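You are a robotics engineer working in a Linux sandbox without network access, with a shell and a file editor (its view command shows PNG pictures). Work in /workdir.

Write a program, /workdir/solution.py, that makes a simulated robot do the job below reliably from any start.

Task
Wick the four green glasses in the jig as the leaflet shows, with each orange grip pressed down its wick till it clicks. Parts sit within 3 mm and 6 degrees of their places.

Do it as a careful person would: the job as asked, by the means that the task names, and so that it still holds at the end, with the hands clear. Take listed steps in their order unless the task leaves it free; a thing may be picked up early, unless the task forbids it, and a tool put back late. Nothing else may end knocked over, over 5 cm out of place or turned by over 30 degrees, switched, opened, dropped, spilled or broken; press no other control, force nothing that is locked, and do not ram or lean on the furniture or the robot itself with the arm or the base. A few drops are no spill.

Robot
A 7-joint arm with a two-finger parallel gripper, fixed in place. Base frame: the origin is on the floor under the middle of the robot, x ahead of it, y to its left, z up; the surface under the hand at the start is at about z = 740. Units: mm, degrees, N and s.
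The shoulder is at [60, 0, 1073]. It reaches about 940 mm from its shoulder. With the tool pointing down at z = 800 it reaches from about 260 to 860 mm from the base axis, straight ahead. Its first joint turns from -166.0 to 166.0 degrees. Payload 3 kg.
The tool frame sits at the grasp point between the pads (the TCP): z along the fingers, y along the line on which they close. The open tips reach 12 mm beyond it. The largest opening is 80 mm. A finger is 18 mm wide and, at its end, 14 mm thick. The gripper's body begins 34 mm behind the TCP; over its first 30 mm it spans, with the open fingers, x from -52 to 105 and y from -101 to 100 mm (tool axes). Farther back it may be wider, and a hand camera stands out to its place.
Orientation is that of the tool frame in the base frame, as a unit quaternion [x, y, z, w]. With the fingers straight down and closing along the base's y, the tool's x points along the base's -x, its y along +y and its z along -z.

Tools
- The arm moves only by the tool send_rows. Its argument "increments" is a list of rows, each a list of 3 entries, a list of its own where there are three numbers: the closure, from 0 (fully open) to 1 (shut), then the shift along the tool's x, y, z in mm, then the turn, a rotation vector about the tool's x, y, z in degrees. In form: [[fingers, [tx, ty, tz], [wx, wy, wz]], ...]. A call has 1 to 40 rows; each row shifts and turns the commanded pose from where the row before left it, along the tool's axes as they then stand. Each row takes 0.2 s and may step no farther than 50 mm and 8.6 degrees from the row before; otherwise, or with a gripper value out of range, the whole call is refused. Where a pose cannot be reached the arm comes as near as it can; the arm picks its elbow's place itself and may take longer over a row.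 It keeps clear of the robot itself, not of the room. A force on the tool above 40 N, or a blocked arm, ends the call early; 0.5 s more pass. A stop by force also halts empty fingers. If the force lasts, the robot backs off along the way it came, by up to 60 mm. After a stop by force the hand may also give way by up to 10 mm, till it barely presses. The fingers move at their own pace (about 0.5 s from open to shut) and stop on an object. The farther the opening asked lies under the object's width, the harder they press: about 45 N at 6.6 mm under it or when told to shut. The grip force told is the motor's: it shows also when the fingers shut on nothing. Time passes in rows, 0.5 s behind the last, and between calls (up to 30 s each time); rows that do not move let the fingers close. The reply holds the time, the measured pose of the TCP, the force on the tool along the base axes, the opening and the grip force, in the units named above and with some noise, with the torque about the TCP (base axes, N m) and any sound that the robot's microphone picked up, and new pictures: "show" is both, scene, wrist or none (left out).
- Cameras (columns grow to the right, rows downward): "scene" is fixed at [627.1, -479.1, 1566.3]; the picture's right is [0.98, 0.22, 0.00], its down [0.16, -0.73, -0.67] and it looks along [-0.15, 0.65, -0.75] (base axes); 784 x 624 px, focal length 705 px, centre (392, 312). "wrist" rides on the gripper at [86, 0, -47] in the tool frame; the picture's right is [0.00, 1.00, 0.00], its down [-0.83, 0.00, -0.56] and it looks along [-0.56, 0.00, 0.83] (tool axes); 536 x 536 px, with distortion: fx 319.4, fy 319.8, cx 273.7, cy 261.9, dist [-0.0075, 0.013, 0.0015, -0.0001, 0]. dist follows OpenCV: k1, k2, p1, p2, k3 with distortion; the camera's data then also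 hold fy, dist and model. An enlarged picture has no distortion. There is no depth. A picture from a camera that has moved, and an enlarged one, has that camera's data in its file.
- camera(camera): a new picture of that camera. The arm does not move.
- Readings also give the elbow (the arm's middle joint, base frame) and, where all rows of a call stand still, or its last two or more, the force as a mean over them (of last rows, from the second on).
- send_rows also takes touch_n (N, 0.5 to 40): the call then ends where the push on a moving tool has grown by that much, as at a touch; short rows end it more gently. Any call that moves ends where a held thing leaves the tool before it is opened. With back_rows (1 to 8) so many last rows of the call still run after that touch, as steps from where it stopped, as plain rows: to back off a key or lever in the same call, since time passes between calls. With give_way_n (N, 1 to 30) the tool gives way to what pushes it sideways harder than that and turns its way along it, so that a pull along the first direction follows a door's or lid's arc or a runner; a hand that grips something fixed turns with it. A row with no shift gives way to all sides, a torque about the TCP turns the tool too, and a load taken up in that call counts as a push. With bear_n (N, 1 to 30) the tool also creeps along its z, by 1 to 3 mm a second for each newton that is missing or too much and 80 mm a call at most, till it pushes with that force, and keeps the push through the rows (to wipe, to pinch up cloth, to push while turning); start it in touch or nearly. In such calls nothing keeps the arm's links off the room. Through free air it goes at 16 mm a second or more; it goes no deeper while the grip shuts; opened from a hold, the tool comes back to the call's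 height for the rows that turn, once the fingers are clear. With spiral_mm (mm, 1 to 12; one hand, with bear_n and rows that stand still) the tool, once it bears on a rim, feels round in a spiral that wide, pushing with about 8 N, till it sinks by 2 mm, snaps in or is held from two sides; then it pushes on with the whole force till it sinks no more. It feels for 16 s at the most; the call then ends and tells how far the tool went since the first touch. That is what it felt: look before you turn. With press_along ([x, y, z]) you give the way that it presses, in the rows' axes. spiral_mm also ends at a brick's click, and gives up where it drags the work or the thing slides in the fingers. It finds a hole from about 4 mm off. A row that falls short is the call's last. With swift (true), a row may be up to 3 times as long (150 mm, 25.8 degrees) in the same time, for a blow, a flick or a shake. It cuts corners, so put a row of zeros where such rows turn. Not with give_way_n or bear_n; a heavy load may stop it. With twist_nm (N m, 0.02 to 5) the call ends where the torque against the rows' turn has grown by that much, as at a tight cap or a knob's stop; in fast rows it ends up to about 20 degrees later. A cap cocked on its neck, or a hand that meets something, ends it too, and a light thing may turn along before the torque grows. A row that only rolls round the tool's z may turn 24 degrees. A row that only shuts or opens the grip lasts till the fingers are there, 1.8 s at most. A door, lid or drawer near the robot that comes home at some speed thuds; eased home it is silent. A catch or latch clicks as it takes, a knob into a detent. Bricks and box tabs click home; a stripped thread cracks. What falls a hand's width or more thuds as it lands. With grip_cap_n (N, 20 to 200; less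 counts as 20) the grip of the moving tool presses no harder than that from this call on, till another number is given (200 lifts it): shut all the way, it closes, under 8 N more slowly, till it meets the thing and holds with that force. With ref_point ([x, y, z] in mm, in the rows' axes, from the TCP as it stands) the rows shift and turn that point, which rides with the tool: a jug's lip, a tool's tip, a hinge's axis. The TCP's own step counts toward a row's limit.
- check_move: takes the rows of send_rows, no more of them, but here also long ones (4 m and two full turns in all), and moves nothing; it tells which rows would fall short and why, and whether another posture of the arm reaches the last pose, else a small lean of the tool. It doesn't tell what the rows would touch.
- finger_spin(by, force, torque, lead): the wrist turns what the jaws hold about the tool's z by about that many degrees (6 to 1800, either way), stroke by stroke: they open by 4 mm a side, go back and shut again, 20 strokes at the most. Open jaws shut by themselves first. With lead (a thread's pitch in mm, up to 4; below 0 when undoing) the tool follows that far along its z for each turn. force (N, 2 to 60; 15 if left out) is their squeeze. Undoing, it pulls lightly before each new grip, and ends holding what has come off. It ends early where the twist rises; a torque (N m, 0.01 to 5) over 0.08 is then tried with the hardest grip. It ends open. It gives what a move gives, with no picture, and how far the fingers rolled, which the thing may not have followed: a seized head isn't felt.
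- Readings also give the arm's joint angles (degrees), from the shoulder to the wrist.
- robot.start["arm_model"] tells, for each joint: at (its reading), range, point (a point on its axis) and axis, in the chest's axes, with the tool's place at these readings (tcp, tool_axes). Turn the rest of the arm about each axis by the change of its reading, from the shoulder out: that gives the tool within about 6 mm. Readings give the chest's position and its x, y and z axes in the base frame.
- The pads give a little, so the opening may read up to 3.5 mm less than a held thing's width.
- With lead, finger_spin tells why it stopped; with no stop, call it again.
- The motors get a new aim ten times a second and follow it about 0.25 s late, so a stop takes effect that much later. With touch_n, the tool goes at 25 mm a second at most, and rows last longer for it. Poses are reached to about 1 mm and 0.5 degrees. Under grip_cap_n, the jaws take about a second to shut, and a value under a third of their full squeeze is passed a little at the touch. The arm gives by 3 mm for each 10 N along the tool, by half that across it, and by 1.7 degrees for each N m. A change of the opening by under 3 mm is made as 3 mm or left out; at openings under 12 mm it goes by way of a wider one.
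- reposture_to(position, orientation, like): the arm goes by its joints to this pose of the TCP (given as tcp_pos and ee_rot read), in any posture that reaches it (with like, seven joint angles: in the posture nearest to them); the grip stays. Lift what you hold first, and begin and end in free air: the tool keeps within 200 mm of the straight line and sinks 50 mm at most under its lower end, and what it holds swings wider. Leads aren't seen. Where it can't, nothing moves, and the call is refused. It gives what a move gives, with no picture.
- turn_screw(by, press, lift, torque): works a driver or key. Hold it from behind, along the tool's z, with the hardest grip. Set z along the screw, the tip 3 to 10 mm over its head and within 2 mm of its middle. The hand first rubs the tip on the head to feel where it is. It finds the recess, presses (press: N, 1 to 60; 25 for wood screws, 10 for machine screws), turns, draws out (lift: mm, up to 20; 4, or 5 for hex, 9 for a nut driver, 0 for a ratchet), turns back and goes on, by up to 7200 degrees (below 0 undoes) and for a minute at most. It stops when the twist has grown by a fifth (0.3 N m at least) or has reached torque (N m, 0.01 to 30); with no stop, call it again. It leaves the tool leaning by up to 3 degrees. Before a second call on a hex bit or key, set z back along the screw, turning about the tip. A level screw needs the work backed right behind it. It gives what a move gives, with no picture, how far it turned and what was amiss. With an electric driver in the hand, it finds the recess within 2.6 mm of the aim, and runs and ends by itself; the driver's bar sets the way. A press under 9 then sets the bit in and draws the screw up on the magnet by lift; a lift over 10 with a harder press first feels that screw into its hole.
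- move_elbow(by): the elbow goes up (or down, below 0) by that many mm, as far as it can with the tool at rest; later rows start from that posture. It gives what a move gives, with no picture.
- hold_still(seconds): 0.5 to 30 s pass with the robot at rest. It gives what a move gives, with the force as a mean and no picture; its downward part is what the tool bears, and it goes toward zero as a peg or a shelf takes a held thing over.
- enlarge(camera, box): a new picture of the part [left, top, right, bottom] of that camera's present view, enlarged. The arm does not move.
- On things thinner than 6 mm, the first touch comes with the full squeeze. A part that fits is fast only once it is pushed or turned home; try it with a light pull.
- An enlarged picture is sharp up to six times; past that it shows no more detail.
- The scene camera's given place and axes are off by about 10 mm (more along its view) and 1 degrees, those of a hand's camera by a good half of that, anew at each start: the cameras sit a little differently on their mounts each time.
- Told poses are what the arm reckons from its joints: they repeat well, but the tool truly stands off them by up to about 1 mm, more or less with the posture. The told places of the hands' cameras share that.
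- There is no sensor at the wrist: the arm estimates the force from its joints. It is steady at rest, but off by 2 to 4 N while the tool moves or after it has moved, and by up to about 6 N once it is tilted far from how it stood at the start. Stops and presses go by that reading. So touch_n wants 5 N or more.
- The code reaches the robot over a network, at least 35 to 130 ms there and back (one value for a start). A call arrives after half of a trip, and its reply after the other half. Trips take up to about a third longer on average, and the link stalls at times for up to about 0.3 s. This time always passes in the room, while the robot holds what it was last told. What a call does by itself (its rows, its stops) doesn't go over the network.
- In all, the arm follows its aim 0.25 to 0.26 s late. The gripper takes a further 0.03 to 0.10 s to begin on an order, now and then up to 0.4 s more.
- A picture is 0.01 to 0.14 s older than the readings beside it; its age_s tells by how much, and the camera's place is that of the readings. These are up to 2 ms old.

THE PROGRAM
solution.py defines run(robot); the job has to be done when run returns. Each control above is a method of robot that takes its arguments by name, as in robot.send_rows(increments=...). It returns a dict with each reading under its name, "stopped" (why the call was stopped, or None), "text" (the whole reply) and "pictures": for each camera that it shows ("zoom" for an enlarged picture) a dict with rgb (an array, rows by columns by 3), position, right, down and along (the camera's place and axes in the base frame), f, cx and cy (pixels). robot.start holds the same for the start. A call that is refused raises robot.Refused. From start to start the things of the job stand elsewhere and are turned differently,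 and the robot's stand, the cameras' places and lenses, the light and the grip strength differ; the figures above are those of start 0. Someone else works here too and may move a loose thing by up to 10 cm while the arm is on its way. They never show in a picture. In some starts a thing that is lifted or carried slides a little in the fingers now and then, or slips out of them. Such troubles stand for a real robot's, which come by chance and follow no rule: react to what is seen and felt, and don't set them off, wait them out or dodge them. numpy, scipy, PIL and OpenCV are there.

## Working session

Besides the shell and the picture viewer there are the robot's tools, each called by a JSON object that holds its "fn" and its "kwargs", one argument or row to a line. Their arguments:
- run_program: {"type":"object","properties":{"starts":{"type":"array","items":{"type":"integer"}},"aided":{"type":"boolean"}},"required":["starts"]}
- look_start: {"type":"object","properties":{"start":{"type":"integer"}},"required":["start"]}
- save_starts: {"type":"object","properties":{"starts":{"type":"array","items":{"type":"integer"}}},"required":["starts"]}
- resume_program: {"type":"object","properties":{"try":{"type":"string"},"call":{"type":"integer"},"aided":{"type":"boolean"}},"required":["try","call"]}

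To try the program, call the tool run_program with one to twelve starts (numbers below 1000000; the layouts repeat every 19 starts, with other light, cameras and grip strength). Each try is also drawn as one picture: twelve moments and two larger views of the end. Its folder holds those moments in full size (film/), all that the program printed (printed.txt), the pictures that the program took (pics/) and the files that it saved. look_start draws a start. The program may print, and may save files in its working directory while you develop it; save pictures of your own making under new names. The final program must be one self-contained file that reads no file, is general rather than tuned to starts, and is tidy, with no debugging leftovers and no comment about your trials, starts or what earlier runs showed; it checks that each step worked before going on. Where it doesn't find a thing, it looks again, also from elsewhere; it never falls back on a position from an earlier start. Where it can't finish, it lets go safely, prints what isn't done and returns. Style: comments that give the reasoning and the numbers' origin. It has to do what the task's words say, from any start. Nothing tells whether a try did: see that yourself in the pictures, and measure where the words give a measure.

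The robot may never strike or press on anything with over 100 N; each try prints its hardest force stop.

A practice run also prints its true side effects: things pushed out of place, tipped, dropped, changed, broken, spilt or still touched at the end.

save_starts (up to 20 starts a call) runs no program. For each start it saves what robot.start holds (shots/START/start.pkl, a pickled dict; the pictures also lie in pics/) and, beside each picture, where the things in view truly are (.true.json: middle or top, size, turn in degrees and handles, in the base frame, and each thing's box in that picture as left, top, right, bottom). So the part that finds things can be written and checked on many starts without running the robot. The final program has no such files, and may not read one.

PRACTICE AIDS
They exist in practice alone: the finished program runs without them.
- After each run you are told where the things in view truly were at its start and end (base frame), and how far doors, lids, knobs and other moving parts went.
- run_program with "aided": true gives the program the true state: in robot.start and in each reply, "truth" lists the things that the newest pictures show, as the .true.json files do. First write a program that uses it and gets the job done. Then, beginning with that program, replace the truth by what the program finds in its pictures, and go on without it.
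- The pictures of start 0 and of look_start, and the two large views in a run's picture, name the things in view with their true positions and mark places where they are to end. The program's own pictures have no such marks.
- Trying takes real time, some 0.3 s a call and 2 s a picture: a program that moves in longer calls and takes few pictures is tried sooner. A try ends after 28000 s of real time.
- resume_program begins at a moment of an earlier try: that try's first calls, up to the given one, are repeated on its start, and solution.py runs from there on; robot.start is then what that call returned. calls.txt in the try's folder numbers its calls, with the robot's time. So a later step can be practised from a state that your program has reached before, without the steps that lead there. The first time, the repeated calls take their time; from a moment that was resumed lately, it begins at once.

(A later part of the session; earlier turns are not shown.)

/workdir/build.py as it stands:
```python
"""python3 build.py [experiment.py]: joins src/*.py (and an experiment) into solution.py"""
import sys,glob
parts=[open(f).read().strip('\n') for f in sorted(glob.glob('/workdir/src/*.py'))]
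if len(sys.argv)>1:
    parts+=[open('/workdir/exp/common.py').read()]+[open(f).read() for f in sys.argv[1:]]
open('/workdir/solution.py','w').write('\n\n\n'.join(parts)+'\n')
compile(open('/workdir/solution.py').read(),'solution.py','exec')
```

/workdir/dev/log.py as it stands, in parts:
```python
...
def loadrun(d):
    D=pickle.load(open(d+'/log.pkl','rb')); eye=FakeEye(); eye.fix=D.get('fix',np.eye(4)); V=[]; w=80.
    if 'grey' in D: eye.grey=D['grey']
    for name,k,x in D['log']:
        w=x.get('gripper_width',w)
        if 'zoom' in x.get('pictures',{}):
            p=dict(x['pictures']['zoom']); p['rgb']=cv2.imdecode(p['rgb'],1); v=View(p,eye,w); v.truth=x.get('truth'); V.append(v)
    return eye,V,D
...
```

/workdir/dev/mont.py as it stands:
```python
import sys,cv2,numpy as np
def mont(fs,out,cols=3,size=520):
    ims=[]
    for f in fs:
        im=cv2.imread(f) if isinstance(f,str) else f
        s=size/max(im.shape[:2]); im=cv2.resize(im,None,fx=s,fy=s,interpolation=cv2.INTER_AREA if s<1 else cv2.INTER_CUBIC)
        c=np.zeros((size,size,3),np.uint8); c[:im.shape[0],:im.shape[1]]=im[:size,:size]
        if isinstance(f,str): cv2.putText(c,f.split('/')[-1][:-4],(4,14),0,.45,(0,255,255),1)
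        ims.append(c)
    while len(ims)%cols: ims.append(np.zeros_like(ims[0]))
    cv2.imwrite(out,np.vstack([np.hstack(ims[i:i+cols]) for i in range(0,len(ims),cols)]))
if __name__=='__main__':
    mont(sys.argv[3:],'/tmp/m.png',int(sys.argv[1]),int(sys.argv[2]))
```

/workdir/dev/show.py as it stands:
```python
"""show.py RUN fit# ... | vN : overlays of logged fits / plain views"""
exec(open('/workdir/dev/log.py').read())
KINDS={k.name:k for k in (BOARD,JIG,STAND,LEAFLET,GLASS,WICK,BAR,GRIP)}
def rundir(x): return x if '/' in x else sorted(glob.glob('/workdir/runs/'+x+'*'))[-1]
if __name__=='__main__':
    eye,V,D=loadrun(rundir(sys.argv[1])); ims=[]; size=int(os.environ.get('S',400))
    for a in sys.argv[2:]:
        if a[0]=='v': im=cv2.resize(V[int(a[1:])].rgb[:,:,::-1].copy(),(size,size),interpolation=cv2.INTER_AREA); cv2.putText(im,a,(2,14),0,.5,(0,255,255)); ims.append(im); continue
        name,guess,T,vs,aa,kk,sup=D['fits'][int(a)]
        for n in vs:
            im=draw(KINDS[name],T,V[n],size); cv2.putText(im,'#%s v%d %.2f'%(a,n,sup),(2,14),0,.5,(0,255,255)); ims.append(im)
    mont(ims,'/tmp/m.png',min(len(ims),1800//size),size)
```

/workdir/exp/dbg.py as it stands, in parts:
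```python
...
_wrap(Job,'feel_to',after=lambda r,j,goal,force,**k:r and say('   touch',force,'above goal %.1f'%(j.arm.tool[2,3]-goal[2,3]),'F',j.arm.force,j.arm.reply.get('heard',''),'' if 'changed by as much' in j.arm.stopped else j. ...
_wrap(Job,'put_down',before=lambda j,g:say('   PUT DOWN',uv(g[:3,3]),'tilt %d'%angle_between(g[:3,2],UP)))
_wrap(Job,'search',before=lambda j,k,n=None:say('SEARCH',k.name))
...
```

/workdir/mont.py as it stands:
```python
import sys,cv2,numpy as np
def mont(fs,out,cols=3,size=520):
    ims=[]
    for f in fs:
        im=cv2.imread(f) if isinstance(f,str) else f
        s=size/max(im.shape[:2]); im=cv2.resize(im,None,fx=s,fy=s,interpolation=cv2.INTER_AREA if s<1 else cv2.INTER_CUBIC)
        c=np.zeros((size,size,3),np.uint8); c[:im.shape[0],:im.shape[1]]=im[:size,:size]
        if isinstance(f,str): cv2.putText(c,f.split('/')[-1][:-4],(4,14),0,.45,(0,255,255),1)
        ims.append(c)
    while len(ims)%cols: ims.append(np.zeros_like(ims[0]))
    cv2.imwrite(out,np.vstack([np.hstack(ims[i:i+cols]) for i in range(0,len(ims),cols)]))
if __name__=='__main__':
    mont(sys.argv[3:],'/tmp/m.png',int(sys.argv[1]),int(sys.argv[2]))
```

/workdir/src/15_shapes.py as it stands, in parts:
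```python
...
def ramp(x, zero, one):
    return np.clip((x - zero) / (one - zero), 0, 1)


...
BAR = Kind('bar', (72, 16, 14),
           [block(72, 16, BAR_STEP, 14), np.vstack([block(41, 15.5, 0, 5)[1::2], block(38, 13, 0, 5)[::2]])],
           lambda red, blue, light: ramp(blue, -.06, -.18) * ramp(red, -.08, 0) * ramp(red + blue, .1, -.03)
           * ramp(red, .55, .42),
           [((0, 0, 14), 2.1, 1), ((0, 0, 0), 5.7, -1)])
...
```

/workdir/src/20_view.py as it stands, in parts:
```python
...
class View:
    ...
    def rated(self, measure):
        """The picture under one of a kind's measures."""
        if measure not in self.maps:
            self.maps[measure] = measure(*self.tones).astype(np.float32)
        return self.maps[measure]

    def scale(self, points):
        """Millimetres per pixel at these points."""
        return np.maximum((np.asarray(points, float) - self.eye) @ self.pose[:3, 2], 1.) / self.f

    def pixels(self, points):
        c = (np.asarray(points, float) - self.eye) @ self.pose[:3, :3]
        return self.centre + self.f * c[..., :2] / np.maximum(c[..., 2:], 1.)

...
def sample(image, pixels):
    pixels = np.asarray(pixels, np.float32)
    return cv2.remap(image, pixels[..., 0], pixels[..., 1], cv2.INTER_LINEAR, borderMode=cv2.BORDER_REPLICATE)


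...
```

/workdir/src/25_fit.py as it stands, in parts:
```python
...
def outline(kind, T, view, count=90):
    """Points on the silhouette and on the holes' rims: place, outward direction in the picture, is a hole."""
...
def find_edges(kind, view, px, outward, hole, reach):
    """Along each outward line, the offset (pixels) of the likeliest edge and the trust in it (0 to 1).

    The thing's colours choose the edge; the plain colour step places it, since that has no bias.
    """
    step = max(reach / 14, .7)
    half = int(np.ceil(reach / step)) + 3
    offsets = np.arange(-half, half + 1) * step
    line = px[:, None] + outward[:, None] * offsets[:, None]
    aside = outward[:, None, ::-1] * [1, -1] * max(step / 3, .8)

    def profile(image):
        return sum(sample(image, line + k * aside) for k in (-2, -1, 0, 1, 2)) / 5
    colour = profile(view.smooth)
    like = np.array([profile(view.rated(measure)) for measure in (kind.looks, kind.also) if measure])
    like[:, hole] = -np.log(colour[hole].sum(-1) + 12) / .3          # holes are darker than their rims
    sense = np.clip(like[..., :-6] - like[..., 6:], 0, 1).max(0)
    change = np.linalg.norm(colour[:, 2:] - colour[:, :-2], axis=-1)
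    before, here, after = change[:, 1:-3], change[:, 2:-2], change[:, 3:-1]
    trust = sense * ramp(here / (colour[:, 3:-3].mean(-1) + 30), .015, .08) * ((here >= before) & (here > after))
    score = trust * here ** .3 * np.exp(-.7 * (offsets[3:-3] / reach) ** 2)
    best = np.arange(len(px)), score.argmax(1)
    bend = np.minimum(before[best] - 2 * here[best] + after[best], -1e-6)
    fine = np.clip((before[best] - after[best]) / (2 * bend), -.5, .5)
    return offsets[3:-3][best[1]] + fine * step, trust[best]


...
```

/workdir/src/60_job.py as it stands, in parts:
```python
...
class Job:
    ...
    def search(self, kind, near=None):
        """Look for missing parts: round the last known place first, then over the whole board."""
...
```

View /workdir/runs/015_start12/film.png

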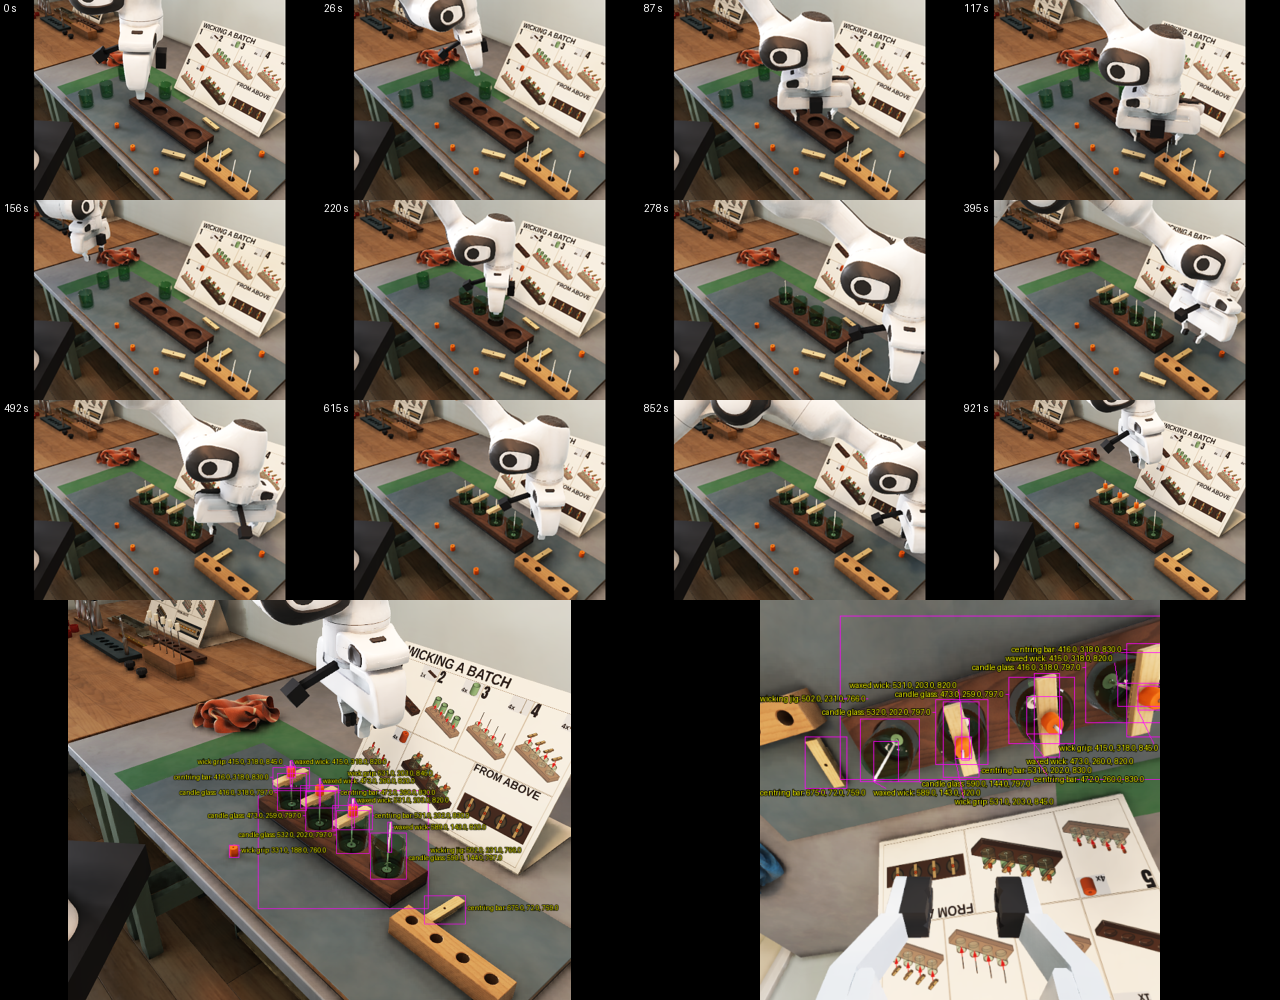

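```bash
cd /workdir && cat dev/log.py | head -50; S=536 python3 dev/show.py 015 43 35 42
```

```text
exec(open('/workdir/dev/base.py').read())
def loadrun(d):
    D=pickle.load(open(d+'/log.pkl','rb')); eye=FakeEye(); eye.fix=D.get('fix',np.eye(4)); V=[]; w=80.
    if 'grey' in D: eye.grey=D['grey']
    for name,k,x in D['log']:
        w=x.get('gripper_width',w)
        if 'zoom' in x.get('pictures',{}):
            p=dict(x['pictures']['zoom']); p['rgb']=cv2.imdecode(p['rgb'],1); v=View(p,eye,w); v.truth=x.get('truth'); V.append(v)
    return eye,V,D
def plane(v,origin,a,b,ra,rb,s=8,grid=5):
    """picture rectified onto a plane, with a mm grid"""
    A,B=np.meshgrid(np.arange(ra[0],ra[1],1/s),np.arange(rb[1],rb[0],-1/s))
    im=sample(v.rgb[:,:,::-1].copy(),v.pixels(origin+A[...,None]*a+B[...,None]*b))
    im=np.clip(255*(im/255.)**.7,0,255).astype(np.uint8)
    o=im.copy()
    for x in range(int(np.ceil(ra[0]/grid)*grid),int(ra[1]),grid):
        X=int((x-ra[0])*s); cv2.line(o,(X,0),(X,o.shape[0]),(255,255,0),1); cv2.putText(im,str(x),(X+1,10),0,.35,(0,255,255))
    for y in range(int(np.ceil(rb[0]/grid)*grid),int(rb[1]),grid):
        Y=int((rb[1]-y)*s); cv2.line(o,(0,Y),(o.shape[1],Y),(255,255,0),1); cv2.putText(im,str(y),(0,Y-1),0,.35,(0,255,255))
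    return cv2.addWeighted(im,.75,o,.25,0)
```

View /tmp/m.png

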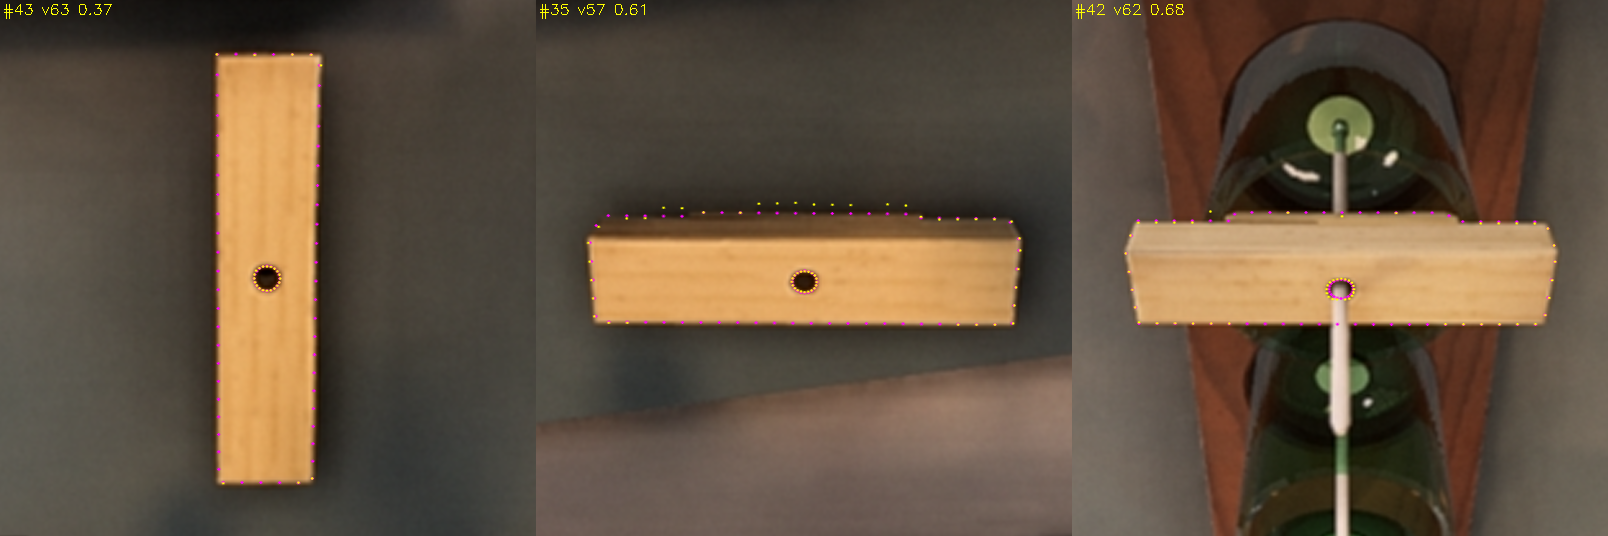

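```bash
cd /workdir && cat dev/base.py | head -40; cat > /tmp/t.py <<'E'
exec(open('/workdir/dev/show.py').read().split("if __name__")[0])
eye,V,D=loadrun(rundir('015'))
for n,pts in ((63,[(268,150),(268,400),(205,300),(190,300),(330,300),(400,300),(268,45),(268,495)]),(57,[(268,260),(268,225),(268,208),(268,330),(268,450)]),(62,[(200,280),(200,232),(200,340),(140,340),(268,400)])):
    v=V[n]
    print(n,[(p,np.round([t[p[1],p[0]] for t in v.tones],2).tolist(),round(float(v.rated(BAR.looks)[p[1],p[0]]),2)) for p in pts])
E
python3 /tmp/t.py
```

```text
import sys,pickle,time,glob,os,json
sys.path.insert(0,'/workdir')
for f in sorted(glob.glob('/workdir/src/*.py')): exec(compile(open(f).read(),f,'exec'))
from mont import mont
np.set_printoptions(precision=2,suppress=True,linewidth=170)
class FakeEye:
    def __init__(s):
        st=pickle.load(open('/workdir/shots/2/start.pkl','rb'))
        s.told_mount=inv(pose(st['tcp_pos'],Rotation.from_quat(st['ee_rot']).as_matrix()))@camera_pose(st['pictures']['wrist'])
        s.fix=np.eye(4); s.grey=np.array([88.,88.,80.])
def load(d):
    eye=FakeEye(); V=[]; T={}
    for t,x in pickle.load(open(d+'/log.pkl','rb')):
        if 'zoom' in x.get('pictures',{}):
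            p=dict(x['pictures']['zoom']); p['rgb']=cv2.imdecode(p['rgb'],1); V.append(View(p,eye,80.))
            for q in x.get('truth',[]): T[(q['name'],tuple(q['centre']))]=q
    f=d+'/cal.pkl'
    if not os.path.exists(f): pickle.dump(calibrate(V),open(f,'wb'))
    eye.fix,P=pickle.load(open(f,'rb'))
    for v in V: v.update()
    return eye,V,list(T.values()),P
def draw(kind,T,v,size=300,pad=1.25,reach=.7,only=None):
    p,o,h=outline(kind,T,v); px=v.pixels(p); use=v.sees(p)
    off,tr=find_edges(kind,v,px,o,h,max(reach/v.scale(p).mean(),3))
    c=(px.max(0)+px.min(0))/2; half=max((px.max(0)-px.min(0)).max()/2*pad,12); s=size/2/half
    im=cv2.warpAffine(v.rgb[:,:,::-1].copy(),np.array([[s,0,size/2-s*c[0]],[0,s,size/2-s*c[1]]]),(size,size),flags=cv2.INTER_CUBIC)
    for q,n,a,t,u in zip(px,o,off,tr,use):
        f=lambda q:tuple(int(k) for k in ((q-c)*s+size/2)*16)
        cv2.circle(im,f(q),14,(255,0,255) if u else (128,128,128),-1,cv2.LINE_AA,4)
        if t>.25 and u: cv2.circle(im,f(q+n*a),10,(0,255,255),-1,cv2.LINE_AA,4)
    return im
63 [((268, 150), [0.3700000047683716, -0.5, 0.14000000059604645], 1.0), ((268, 400), [-0.07999999821186066, -0.019999999552965164, -0.46000000834465027], 0.0), ((205, 300), [-0.029999999329447746, 0.0, -0.3100000023841858], 0.0), ((190, 300), [-0.03999999910593033, 0.0, -0.25999999046325684], 0.0), ((330, 300), [-0.019999999552965164, -0.009999999776482582, -0.5799999833106995], 0.0), ((400, 300), [0.3100000023841858, -0.20999999344348907, -1.7300000190734863], 0.0), ((268, 45), [0.07999999821186066, -0.019999999552965164, -0.25999999046325684], 0.0), ((268, 495), [0.10000000149011612, 0.0, -0.09000000357627869], 0.0)]
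57 [((268, 260), [-0.009999999776482582, -0.05000000074505806, -0.6000000238418579], 0.0), ((268, 225), [0.019999999552965164, -0.029999999329447746, -0.7900000214576721], 0.0), ((268, 208), [-0.03999999910593033, 0.029999999329447746, -1.3700000047683716], 0.0), ((268, 330), [0.1899999976158142, -0.33000001311302185, 0.2800000011920929], 1.0), ((268, 450), [0.05000000074505806, 0.009999999776482582, 0.5400000214576721], 0.0)]
62 [((200, 280), [0.17000000178813934, -0.27000001072883606, 0.25999999046325684], 1.0), ((200, 232), [0.10999999940395355, -0.029999999329447746, -0.5199999809265137], 0.0), ((200, 340), [0.019999999552965164, 0.019999999552965164, -0.25], 0.0), ((140, 340), [0.009999999776482582, 0.009999999776482582, -0.11999999731779099], 0.0), ((268, 400), [-0.44999998807907104, -0.7900000214576721, -1.2699999809265137], 0.0)]
```

```bash
cd /workdir && cat > dev/tones.py <<'E'
"""tones.py RUN fit# : tones just inside and outside the outline"""
exec(open('/workdir/dev/show.py').read().split("if __name__")[0])
eye,V,D=loadrun(rundir(sys.argv[1]))
for a in sys.argv[2:]:
    name,guess,T,vs,aa,kk,sup=D['fits'][int(a)]; v=V[vs[0]]; kind=KINDS[name]
    p,o,h=outline(kind,T,v); px=v.pixels(p); print('fit',a,v.rgb.shape,'mm/px %.2f'%v.scale(p).mean())
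    for i in range(0,(~h).sum(),11):
        q=px[i]+o[i]*np.array([-6,-2.1,2.1,6])[:,None]
        t=np.array([sample(x,q[None])[0] for x in v.tones]).T
        print(' ',t.round(2).astype(float).round(2).tolist(),sample(v.rated(kind.looks),q[None])[0].round(1))
E
python3 dev/tones.py 015 43 42
```

```text
fit 43 (536, 536, 3) mm/px 0.47
  [[0.23, -0.4, 0.3], [0.21, -0.35, 0.32], [0.16, -0.18, -0.66], [0.1, -0.05, -0.71]] [1.  1.  0.8 0. ]
  [[0.22, -0.44, 0.35], [0.19, -0.35, 0.36], [0.15, -0.26, -1.16], [0.05, -0.09, -0.93]] [1.  1.  1.  0.3]
  [[0.23, -0.43, 0.15], [0.2, -0.34, 0.17], [0.06, -0.1, -0.87], [-0.05, 0.0, -0.81]] [1.  1.  0.3 0. ]
  [[0.21, -0.41, 0.37], [0.22, -0.42, 0.33], [0.19, -0.29, -0.85], [0.04, -0.05, -0.74]] [1. 1. 1. 0.]
  [[0.21, -0.43, 0.36], [0.21, -0.39, 0.36], [0.21, -0.31, -0.86], [0.07, -0.06, -0.81]] [1. 1. 1. 0.]
  [[0.23, -0.39, 0.28], [0.2, -0.34, 0.33], [0.18, -0.16, -0.93], [0.05, -0.03, -1.06]] [1.  1.  0.6 0. ]
fit 42 (536, 536, 3) mm/px 0.45
  [[0.16, -0.26, 0.32], [0.16, -0.26, 0.3], [0.06, -0.1, -0.33], [0.02, -0.03, -0.31]] [1.  1.  0.3 0. ]
  [[0.15, -0.3, 0.41], [0.15, -0.28, 0.39], [0.19, -0.74, -1.14], [-0.16, -0.25, -1.03]] [1. 1. 1. 0.]
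  [[0.16, -0.29, 0.36], [0.17, -0.28, 0.34], [0.54, -0.4, -0.71], [0.54, -0.3, -0.73]] [1. 1. 0. 0.]
  [[0.11, -0.17, 0.33], [0.11, -0.17, 0.26], [0.09, -0.03, -0.45], [0.09, -0.01, -0.47]] [0.9 0.9 0.  0. ]
  [[0.12, -0.19, 0.38], [0.12, -0.2, 0.29], [0.06, -0.11, -0.34], [0.02, -0.03, -0.35]] [1.  1.  0.4 0. ]
  [[0.12, -0.18, 0.31], [0.14, -0.29, 0.16], [0.32, -0.6, -1.51], [0.47, -0.49, -2.23]] [1.  1.  1.  0.5]
```

```bash
cd /workdir && cat dev/refit.py; python3 dev/refit.py bar 015 | tail -30 | cut -c1-150
```

```text
"""refit.py kind RUN... : repeats the logged fits with the present code"""
exec(open('/workdir/dev/show.py').read().split("if __name__")[0])
def truth_err(kind,T,v):
    C=[t for t in v.truth or [] if t['name'].split()[-1]==kind.name]
    if not C: return None,None
    m=apply(T,kind.middle); t=min(C,key=lambda t:np.linalg.norm(t['centre']-m)); return m-t['centre'],t['tilt']
if __name__=='__main__':
  for r in sys.argv[2:]:
    eye,V,D=loadrun(rundir(r))
    for i,(name,guess,T,vs,a,k,sup) in enumerate(D['fits']):
        if name!=sys.argv[1]: continue
        f=fit(KINDS[name],guess,[V[n] for n in vs],*a,**k); e0,t=truth_err(KINDS[name],T,V[vs[-1]]); e,_=truth_err(KINDS[name],f.T,V[vs[-1]])
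        print(r,i,'%.2f>%.2f'%(sup,f.support),np.round(e0,1),np.round(e,1),'tilt %.1f>%.1f/%s'%(angle_between(T[:3,2],UP),angle_between(f.T[:3,2],UP),t))
015 35 0.61>0.61 [ 0.8  0.2 -0.6] [ 0.8  0.2 -0.6] tilt 0.0>0.0/0
015 36 0.82>0.81 [ 0.9 -0.3 -1.4] [ 0.9 -0.3 -1.4] tilt 0.2>0.3/0
015 38 0.71>0.71 [-0.3 -0.2 -0.3] [-0.3 -0.2 -0.3] tilt 0.0>0.0/0
015 39 0.95>0.95 [-0.1  0.6 -0.3] [-0.1  0.6 -0.3] tilt 0.0>0.0/0
015 40 0.87>0.89 [ 0.7 -0.6 -1.3] [ 0.2 -0.  -0.8] tilt 0.2>0.2/0
015 42 0.68>0.68 [ 0.5 -0.2 -0.3] [ 0.5 -0.2 -0.3] tilt 0.0>0.0/0
015 43 0.37>0.37 [ 0.  -0.  -0.4] [ 0.  -0.  -0.4] tilt 0.0>0.0/0
015 44 0.92>0.92 [ 0.1  0.  -0.5] [ 0.1  0.  -0.5] tilt 0.0>0.0/0
015 45 0.73>0.73 [ 0.5 -1.2 -0.9] [ 0.5 -1.2 -0.9] tilt 0.4>0.4/0
015 47 0.71>0.71 [ 0.2 -0.4 -0.3] [ 0.2 -0.4 -0.3] tilt 0.0>0.0/0
015 48 0.42>0.42 [-0.1 -0.  -0.4] [-0.1 -0.  -0.4] tilt 0.1>0.1/0
015 49 0.39>0.39 [ 0.  -0.2 -0.2] [ 0.  -0.2 -0.2] tilt 0.0>0.0/0
015 50 0.37>0.37 [-0.2 -0.1 -0.3] [-0.2 -0.1 -0.3] tilt 0.0>0.0/0
015 51 0.41>0.41 [-0.1 -0.2 -0.3] [-0.1 -0.2 -0.3] tilt 0.0>0.0/0
015 52 0.41>0.41 [-0.1 -0.1 -0.5] [-0.1 -0.1 -0.5] tilt 0.0>0.0/0
015 53 0.41>0.41 [-0.1 -0.2 -0.2] [-0.1 -0.2 -0.2] tilt 0.0>0.0/0
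015 54 0.42>0.42 [-0.3 -0.3 -0.2] [-0.3 -0.3 -0.2] tilt 0.0>0.0/0
015 55 0.40>0.40 [-0.1 -0.1 -0.4] [-0.1 -0.1 -0.4] tilt 0.0>0.0/0
015 56 0.41>0.41 [-0.  -0.1 -0.3] [-0.  -0.1 -0.3] tilt 0.0>0.0/0
015 57 0.44>0.44 [-0.1 -0.  -0.2] [-0.1 -0.  -0.2] tilt 0.0>0.0/0
015 60 0.71>0.71 [ 0.9  0.  -0.3] [ 0.9  0.  -0.3] tilt 0.0>0.0/0
015 64 0.67>0.67 [-0.3 -0.5 -0.3] [-0.3 -0.5 -0.3] tilt 0.0>0.0/0
015 68 0.69>0.69 [ 0.3 -0.4 -0.3] [ 0.3 -0.4 -0.3] tilt 0.0>0.0/0
```

```bash
cd /workdir && python3 - <<'E'
p='src/25_fit.py'; s=open(p).read()
s=s.replace("""    sense = np.clip(like[..., :-6] - like[..., 6:], 0, 1).max(0)
""","""    # A bright thing's hue bleeds some pixels into a dark ground, so the ground is also read farther out.
    ground = np.minimum(like, like[..., np.minimum(np.arange(len(offsets)) + int(3.5 / step), len(offsets) - 1)])
    sense = np.clip(like[..., :-6] - ground[..., 6:], 0, 1).max(0)
""")
s=s.replace("""    half = int(np.ceil(reach / step)) + 3
""","""    half = int(np.ceil(reach / step)) + 3
""")
open(p,'w').write(s)
p='src/15_shapes.py'; s=open(p).read()
s=s.replace("""           * ramp(red, .55, .42),""","""           * ramp(red, .55, .42) * ramp(light, -1.2, -.5),""")
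open(p,'w').write(s)
E
python3 dev/refit.py bar 015 | awk '{print $2,$3}' | tr '\n' ';'; echo;  python3 dev/refit.py glass 015 | awk '{print $2,$3}' | tr '\n' ';'
```

```text
35 0.61>0.99;36 0.82>0.97;38 0.71>0.97;39 0.95>1.00;40 0.87>0.98;42 0.68>1.00;43 0.37>1.00;44 0.92>1.00;45 0.73>0.85;47 0.71>0.97;48 0.42>1.00;49 0.39>1.00;50 0.37>1.00;51 0.41>1.00;52 0.41>1.00;53 0.41>1.00;54 0.42>1.00;55 0.40>1.00;56 0.41>1.00;57 0.44>1.00;60 0.71>1.00;64 0.67>0.99;68 0.69>0.99;
0 0.05>0.05;1 0.96>0.96;2 0.83>0.83;4 0.93>0.93;5 0.61>0.61;6 0.83>0.85;8 0.83>0.86;10 0.95>0.95;11 0.73>0.74;12 0.83>0.82;14 0.94>0.93;15 0.59>0.61;16 0.91>0.91;18 0.88>0.88;21 0.99>0.99;25 0.96>0.98;29 0.93>0.96;33 0.95>0.97;37 0.97>0.97;41 0.94>0.94;46 0.99>0.99;
```

```bash
cd /workdir && cut -c1-170 runs/015_start12/steps.txt | sed -n '7,24p' | grep -v '^   inspect bar'; cat > dev/sum.py <<'E'
"""sum.py RUN... : what was out of the ordinary"""
import sys,glob,re
for r in sys.argv[1:]:
  for d in sorted(glob.glob('/workdir/runs/'+r+'*')):
    L=open(d+'/steps.txt').read().split('\n'); print('==',d.split('/')[-1],'picks',sum(l.startswith('PICK') for l in L)); last=''; n=0
    for l in L:
        if l.startswith('PICK'): last=l
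        odd='!!' in l or l.startswith(('ENDED','Traceback','  File')) or 'HEARD' in l or 'PUT DOWN' in l or 'Error' in l or 'NOTE' in l
        m=re.search(r'fit#.* sup ([\d.]+)',l)
        if m and float(m.group(1))<.5: odd=True
        m=re.search(r'err \[(.*?)\]',l)
        if m and 'fit#' in l and 2.8<max(abs(float(x)) for x in m.group(1).split())<25: odd=True
        if l.startswith('count') and l.count('(')<4 and 'SEARCH' not in last: odd=True
        if odd:
            n+=1
            if n>int(__import__('os').environ.get('N',12)): continue
            if last: print(' ',re.sub(r'\s+',' ',last)[:130]); last=''
            print('    ',re.sub(r'\s+',' ',l)[:150])
    if n>12: print('   ... odd lines:',n)
E
python3 build.py exp/dbg.py
```

```text
count bar [([112, 99, 758.3], 0), ([137, -98, 758.7], 0), ([234, 10, 758.6], 0), ([240, -123, 758.5], 0)]
count grip [([307, 105, 760.0], 0), ([153, -179, 759.5], 0), ([34, -174, 759.5], 0), ([-91, -151, 759.2], 0)]
PICK glass [-283, -72, 782.1] tilt 0 hand [59, 0, 0] key [0. 0. 0.] open 68 site 0 [43, 0, 0] cost 0.0 call 50
      fit#0 glass v25 sup 0.05 moved [0.5 0.2 0. ] 0.0deg err [ 33.2 -69.6  -0.9] tilt 0.1/0
  !! pick glass: it is not where it was | t 123.7 tcp [-283, -71, 855.1] w 68.0
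SEARCH glass
   inspect glass [-356, -45, 782.8] v31 sup 0.74 [0.81 0.59 0.82] err [ 0.5  0.3 -0.2] tilt 0.3/0
count glass [([-272, -166, 782.5], 0), ([-357, 61, 782.9], 0), ([-124, 97, 782.7], 0), ([-356, -45, 782.8], 0)]
PICK glass [-272, -166, 782.5] tilt 0 hand [69, 0, 0] key [0. 0. 0.] open 68 site 0 [38, 0, 0] cost 0.0 call 67
      fit#1 glass v32 sup 0.96 moved [-1.2 -0.3  0.4] 0.3deg err [-0.4  0.1 -0.1] tilt 0.3/0
   width 51.8 23.8
      fit#2 glass v33 sup 0.83 moved [-0.9 -0.6  0.9] 0.4deg err [ 0.3 -0.5  0.4] tilt 0.4/0
      fit#3 jig v33 sup 0.70 moved [ 1.3  0.5 -0. ] 0.0deg err [ 1.9  0.1 -0.2] tilt 0.0/0
   touch 7 above goal 5.2 F [-3.6 -0.9  1. ]  
      fit#4 glass v34 sup 0.93 moved [-1.1  0.1 -0.1] 0.0deg err [-0.3  0.2 -0.3] tilt 0.0/0
PICK glass [-358, 60, 782.9] tilt 0 hand [66, 0, 0] key [0. 0. 0.] open 68 site 1 [4, 0, 0] cost 0.0 call 79
```

{"fn": "run_program", "kwargs": {
  "starts": [2,3,4,5,7,8],
  "aided": true
}}

```text
start 2: the program ran to its end; ended at 800 s after 450 calls; force stops 0; side effects: none; picture: runs/016_start2/film.png
truly, at the start (base frame, mm): wicking jig middle [573.0, 372.0, 766.0], turned -45.0 degrees; candle glass middle [301.0, 601.0, 783.0], turned 115.0 degrees; candle glass middle [340.0, 367.0, 783.0], turned 139.0 degrees; candle glass middle [243.0, 467.0, 783.0], turned -100.0 degrees; candle glass middle [359.0, 508.0, 783.0], turned -77.0 degrees; waxed wick middle [692.0, 168.0, 805.0], turned -45.0 degrees; waxed wick middle [723.0, 136.0, 805.0], turned -45.0 degrees; waxed wick middle [754.0, 105.0, 805.0], turned -45.0 degrees; waxed wick middle [786.0, 74.0, 805.0], turned -45.0 degrees; centring bar middle [858.0, 267.0, 759.0], turned -11.0 degrees; centring bar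 middle [798.0, 211.0, 759.0], turned 45.0 degrees; centring bar middle [592.0, 217.0, 759.0], turned 131.0 degrees; centring bar middle [659.0, 103.0, 759.0], turned -36.0 degrees; wick grip middle [416.0, 330.0, 760.0], turned 103.0 degrees; wick grip middle [611.0, 88.0, 760.0], turned 143.0 degrees; wick grip middle [532.0, 173.0, 760.0], turned 21.0 degrees
truly, at the end (base frame, mm): wicking jig middle [573.0, 372.0, 766.0], turned -45.0 degrees; candle glass middle [660.0, 285.0, 797.0], turned 55.0 degrees; candle glass middle [487.0, 458.0, 797.0], turned 125.0 degrees; candle glass middle [544.0, 401.0, 797.0], turned -162.0 degrees; candle glass middle [602.0, 344.0, 797.0], turned -124.0 degrees; waxed wick middle [597.0, 361.0, 826.0], turned -11.0 degrees; waxed wick middle [594.0, 358.0, 818.0], turned 29.0 degrees; waxed wick middle [487.0, 458.0, 820.0], turned 23.0 degrees; waxed wick middle [544.0, 401.0, 820.0], turned -20.0 degrees; centring bar middle [858.0, 267.0, 759.0], turned -11.0 degrees; centring bar middle [602.0, 344.0, 830.0], turned 45.0 degrees; centring bar middle [545.0, 401.0, 830.0], turned 45.0 degrees; centring bar middle [488.0, 457.0, 830.0], turned 45.0 degrees; wick grip middle [604.0, 344.0, 845.0], turned 118.0 degrees; wick grip middle [611.0, 88.0, 760.0], turned 143.0 degrees; wick grip middle [544.0, 401.0, 845.0], turned 35.0 degrees
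Not done: no wick at pocket 4
Not done: no bar at pocket 4
Not done: no grip at pocket 4

start 3: the program ran to its end; ended at 433 s after 221 calls; force stops 0; side effects: none; picture: runs/016_start3/film.png
truly, at the start (base frame, mm): wicking jig middle [573.0, 231.0, 766.0], turned -45.0 degrees; candle glass middle [217.0, 359.0, 783.0], turned -173.0 degrees; candle glass middle [452.0, 520.0, 783.0], turned -174.0 degrees; candle glass middle [399.0, 368.0, 783.0], turned 38.0 degrees; candle glass middle [373.0, 279.0, 783.0], turned -31.0 degrees; waxed wick middle [692.0, 26.0, 805.0], turned -45.0 degrees; waxed wick middle [723.0, -5.0, 805.0], turned -45.0 degrees; waxed wick middle [754.0, -36.0, 805.0], turned -45.0 degrees; waxed wick middle [786.0, -67.0, 805.0], turned -45.0 degrees; centring bar middle [764.0, 103.0, 759.0], turned 45.0 degrees; centring bar middle [706.0, 235.0, 759.0], turned -11.0 degrees; centring bar middle [765.0, 185.0, 759.0], turned -121.0 degrees; centring bar middle [865.0, 17.0, 759.0], turned 3.0 degrees; wick grip middle [454.0, 229.0, 760.0], turned -45.0 degrees; wick grip middle [404.0, 157.0, 760.0], turned 108.0 degrees; wick grip middle [443.0, 172.0, 760.0], turned 162.0 degrees
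truly, at the end (base frame, mm): wicking jig middle [573.0, 231.0, 766.0], turned -45.0 degrees; candle glass middle [544.0, 260.0, 797.0], turned 127.0 degrees; candle glass middle [603.0, 202.0, 797.0], turned 126.0 degrees; candle glass middle [660.0, 144.0, 797.0], turned 37.0 degrees; candle glass middle [486.0, 319.0, 797.0], turned -46.0 degrees; waxed wick middle [487.0, 319.0, 820.0], turned 16.0 degrees; waxed wick middle [545.0, 261.0, 820.0], turned -1.0 degrees; waxed wick middle [603.0, 203.0, 820.0], turned -10.0 degrees; waxed wick middle [661.0, 145.0, 820.0], turned -5.0 degrees; centring bar middle [486.0, 319.0, 830.0], turned -135.0 degrees; centring bar middle [660.0, 145.0, 830.0], turned -135.0 degrees; centring bar middle [544.0, 260.0, 830.0], turned -135.0 degrees; centring bar middle [603.0, 202.0, 830.0], turned 45.0 degrees; wick grip middle [487.0, 319.0, 845.0], turned -60.0 degrees; wick grip middle [603.0, 203.0, 845.0], turned 109.0 degrees; wick grip middle [661.0, 145.0, 845.0], turned 146.0 degrees

start 4: the program ran to its end; ended at 634 s after 312 calls; force stops 0; side effects: none; picture: runs/016_start4/film.png
truly, at the start (base frame, mm): wicking jig middle [467.0, 337.0, 766.0], turned -45.0 degrees; candle glass middle [231.0, 501.0, 783.0], turned -144.0 degrees; candle glass middle [346.0, 538.0, 783.0], turned 99.0 degrees; candle glass middle [438.0, 508.0, 783.0], turned -116.0 degrees; candle glass middle [112.0, 470.0, 783.0], turned -170.0 degrees; waxed wick middle [586.0, 132.0, 805.0], turned -45.0 degrees; waxed wick middle [617.0, 101.0, 805.0], turned -45.0 degrees; waxed wick middle [648.0, 70.0, 805.0], turned -45.0 degrees; waxed wick middle [680.0, 39.0, 805.0], turned -45.0 degrees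; centring bar middle [436.0, 211.0, 759.0], turned -4.0 degrees; centring bar middle [798.0, 173.0, 759.0], turned 119.0 degrees; centring bar middle [725.0, 141.0, 759.0], turned 45.0 degrees; centring bar middle [551.0, 95.0, 759.0], turned -55.0 degrees; wick grip middle [348.0, 335.0, 760.0], turned -45.0 degrees; wick grip middle [402.0, 151.0, 760.0], turned 48.0 degrees; wick grip middle [506.0, 409.0, 760.0], turned 136.0 degrees
truly, at the end (base frame, mm): wicking jig middle [467.0, 337.0, 766.0], turned -45.0 degrees; candle glass middle [554.0, 251.0, 797.0], turned 155.0 degrees; candle glass middle [439.0, 367.0, 797.0], turned 54.0 degrees; candle glass middle [496.0, 309.0, 797.0], turned -173.0 degrees; candle glass middle [380.0, 425.0, 797.0], turned 151.0 degrees; waxed wick middle [496.0, 310.0, 820.0], turned 15.0 degrees; waxed wick middle [555.0, 251.0, 820.0], turned -1.0 degrees; waxed wick middle [439.0, 367.0, 820.0], turned 18.0 degrees; centring bar middle [554.0, 251.0, 830.0], turned 45.0 degrees; centring bar middle [495.0, 310.0, 830.0], turned 45.0 degrees; centring bar middle [438.0, 367.0, 830.0], turned 45.0 degrees; centring bar middle [379.0, 425.0, 830.0], turned 45.0 degrees; wick grip middle [555.0, 251.0, 845.0], turned -62.0 degrees; wick grip middle [496.0, 310.0, 845.0], turned 62.0 degrees; wick grip middle [379.0, 425.0, 845.0], turned 135.0 degrees; wick grip middle [439.0, 367.0, 845.0], turned 32.0 degrees

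start 5: the program ran to its end; ended at 577 s after 299 calls; force stops 0; side effects: none; picture: runs/016_start5/film.png
truly, at the start (base frame, mm): wicking jig middle [573.0, 372.0, 766.0], turned -45.0 degrees; candle glass middle [471.0, 645.0, 783.0], turned 84.0 degrees; candle glass middle [367.0, 448.0, 783.0], turned -83.0 degrees; candle glass middle [231.0, 483.0, 783.0], turned -81.0 degrees; candle glass middle [370.0, 329.0, 783.0], turned 98.0 degrees; waxed wick middle [692.0, 168.0, 805.0], turned -45.0 degrees; waxed wick middle [723.0, 136.0, 805.0], turned -45.0 degrees; waxed wick middle [754.0, 105.0, 805.0], turned -45.0 degrees; waxed wick middle [786.0, 74.0, 805.0], turned -45.0 degrees; centring bar middle [793.0, 294.0, 759.0], turned 172.0 degrees; centring bar middle [728.0, 353.0, 759.0], turned 98.0 degrees; centring bar middle [747.0, 209.0, 759.0], turned -18.0 degrees; centring bar middle [865.0, 143.0, 759.0], turned 45.0 degrees; wick grip middle [454.0, 370.0, 760.0], turned -45.0 degrees; wick grip middle [532.0, 173.0, 760.0], turned 35.0 degrees; wick grip middle [506.0, 212.0, 760.0], turned -14.0 degrees
truly, at the end (base frame, mm): wicking jig middle [573.0, 372.0, 766.0], turned -45.0 degrees; candle glass middle [661.0, 285.0, 797.0], turned 26.0 degrees; candle glass middle [544.0, 402.0, 797.0], turned -142.0 degrees; candle glass middle [487.0, 459.0, 797.0], turned -108.0 degrees; candle glass middle [603.0, 344.0, 797.0], turned 53.0 degrees; waxed wick middle [661.0, 286.0, 820.0], turned -37.0 degrees; waxed wick middle [616.0, 349.0, 818.0], turned 0.0 degrees; waxed wick middle [487.0, 460.0, 820.0], turned 32.0 degrees; waxed wick middle [545.0, 403.0, 820.0], turned 21.0 degrees; centring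 bar middle [545.0, 403.0, 830.0], turned 43.0 degrees; centring bar middle [602.0, 345.0, 830.0], turned -134.0 degrees; centring bar middle [661.0, 286.0, 830.0], turned 45.0 degrees; centring bar middle [486.0, 460.0, 830.0], turned 45.0 degrees; wick grip middle [487.0, 460.0, 845.0], turned -61.0 degrees; wick grip middle [661.0, 286.0, 845.0], turned 95.0 degrees; wick grip middle [545.0, 403.0, 845.0], turned 0.0 degrees

start 7: the program ran to its end; ended at 634 s after 361 calls; force stops 0; side effects: none; picture: runs/016_start7/film.png
truly, at the start (base frame, mm): wicking jig middle [467.0, 407.0, 766.0], turned -45.0 degrees; candle glass middle [250.0, 411.0, 783.0], turned -60.0 degrees; candle glass middle [153.0, 585.0, 783.0], turned 12.0 degrees; candle glass middle [265.0, 614.0, 783.0], turned 20.0 degrees; candle glass middle [374.0, 630.0, 783.0], turned -139.0 degrees; waxed wick middle [586.0, 203.0, 805.0], turned -45.0 degrees; waxed wick middle [617.0, 172.0, 805.0], turned -45.0 degrees; waxed wick middle [648.0, 141.0, 805.0], turned -45.0 degrees; waxed wick middle [680.0, 110.0, 805.0], turned -45.0 degrees; centring bar middle [689.0, 332.0, 759.0], turned 76.0 degrees; centring bar middle [791.0, 257.0, 759.0], turned -25.0 degrees; centring bar middle [621.0, 369.0, 759.0], turned -20.0 degrees; centring bar middle [725.0, 177.0, 759.0], turned 141.0 degrees; wick grip middle [313.0, 363.0, 760.0], turned -108.0 degrees; wick grip middle [435.0, 254.0, 760.0], turned -83.0 degrees; wick grip middle [508.0, 144.0, 760.0], turned 179.0 degrees
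truly, at the end (base frame, mm): wicking jig middle [467.0, 407.0, 766.0], turned -45.0 degrees; candle glass middle [381.0, 495.0, 797.0], turned -60.0 degrees; candle glass middle [438.0, 437.0, 797.0], turned 13.0 degrees; candle glass middle [496.0, 379.0, 797.0], turned -39.0 degrees; candle glass middle [374.0, 630.0, 783.0], turned -139.0 degrees; waxed wick middle [586.0, 203.0, 805.0], turned -45.0 degrees; waxed wick middle [617.0, 172.0, 805.0], turned -45.0 degrees; waxed wick middle [648.0, 141.0, 805.0], turned -45.0 degrees; waxed wick middle [680.0, 110.0, 805.0], turned -45.0 degrees; centring bar middle [689.0, 332.0, 759.0], turned 76.0 degrees; centring bar middle [791.0, 257.0, 759.0], turned -25.0 degrees; centring bar middle [621.0, 369.0, 759.0], turned -20.0 degrees; centring bar middle [725.0, 177.0, 759.0], turned 141.0 degrees; wick grip middle [313.0, 363.0, 760.0], turned -108.0 degrees; wick grip middle [435.0, 254.0, 760.0], turned -83.0 degrees; wick grip middle [508.0, 144.0, 760.0], turned 179.0 degrees
ENDED Trouble('no clear way')

start 8: the program ran to its end; ended at 443 s after 226 calls; force stops 0; side effects: none; picture: runs/016_start8/film.png
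truly, at the start (base frame, mm): wicking jig middle [573.0, 301.0, 766.0], turned -45.0 degrees; candle glass middle [362.0, 413.0, 783.0], turned 163.0 degrees; candle glass middle [265.0, 390.0, 783.0], turned -87.0 degrees; candle glass middle [375.0, 580.0, 783.0], turned -18.0 degrees; candle glass middle [274.0, 518.0, 783.0], turned 113.0 degrees; waxed wick middle [692.0, 97.0, 805.0], turned -45.0 degrees; waxed wick middle [723.0, 66.0, 805.0], turned -45.0 degrees; waxed wick middle [754.0, 35.0, 805.0], turned -45.0 degrees; waxed wick middle [786.0, 4.0, 805.0], turned -45.0 degrees; centring bar middle [760.0, 284.0, 759.0], turned 115.0 degrees; centring bar middle [598.0, 124.0, 759.0], turned -12.0 degrees; centring bar middle [739.0, 131.0, 759.0], turned -24.0 degrees; centring bar middle [907.0, 136.0, 759.0], turned 9.0 degrees; wick grip middle [393.0, 235.0, 760.0], turned 63.0 degrees; wick grip middle [465.0, 211.0, 760.0], turned 173.0 degrees; wick grip middle [639.0, 338.0, 760.0], turned 155.0 degrees
truly, at the end (base frame, mm): wicking jig middle [573.0, 301.0, 766.0], turned -45.0 degrees; candle glass middle [545.0, 330.0, 797.0], turned 117.0 degrees; candle glass middle [661.0, 215.0, 797.0], turned -145.0 degrees; candle glass middle [487.0, 388.0, 797.0], turned -33.0 degrees; candle glass middle [603.0, 272.0, 797.0], turned 54.0 degrees; waxed wick middle [661.0, 215.0, 820.0], turned 3.0 degrees; waxed wick middle [488.0, 388.0, 820.0], turned 18.0 degrees; waxed wick middle [546.0, 330.0, 820.0], turned 15.0 degrees; waxed wick middle [604.0, 272.0, 820.0], turned -52.0 degrees; centring bar middle [546.0, 329.0, 830.0], turned 46.0 degrees; centring bar middle [488.0, 387.0, 830.0], turned 45.0 degrees; centring bar middle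 [662.0, 214.0, 830.0], turned 42.0 degrees; centring bar middle [603.0, 272.0, 830.0], turned -134.0 degrees; wick grip middle [661.0, 215.0, 845.0], turned 63.0 degrees; wick grip middle [604.0, 272.0, 845.0], turned -143.0 degrees; wick grip middle [546.0, 330.0, 845.0], turned 170.0 degrees
```

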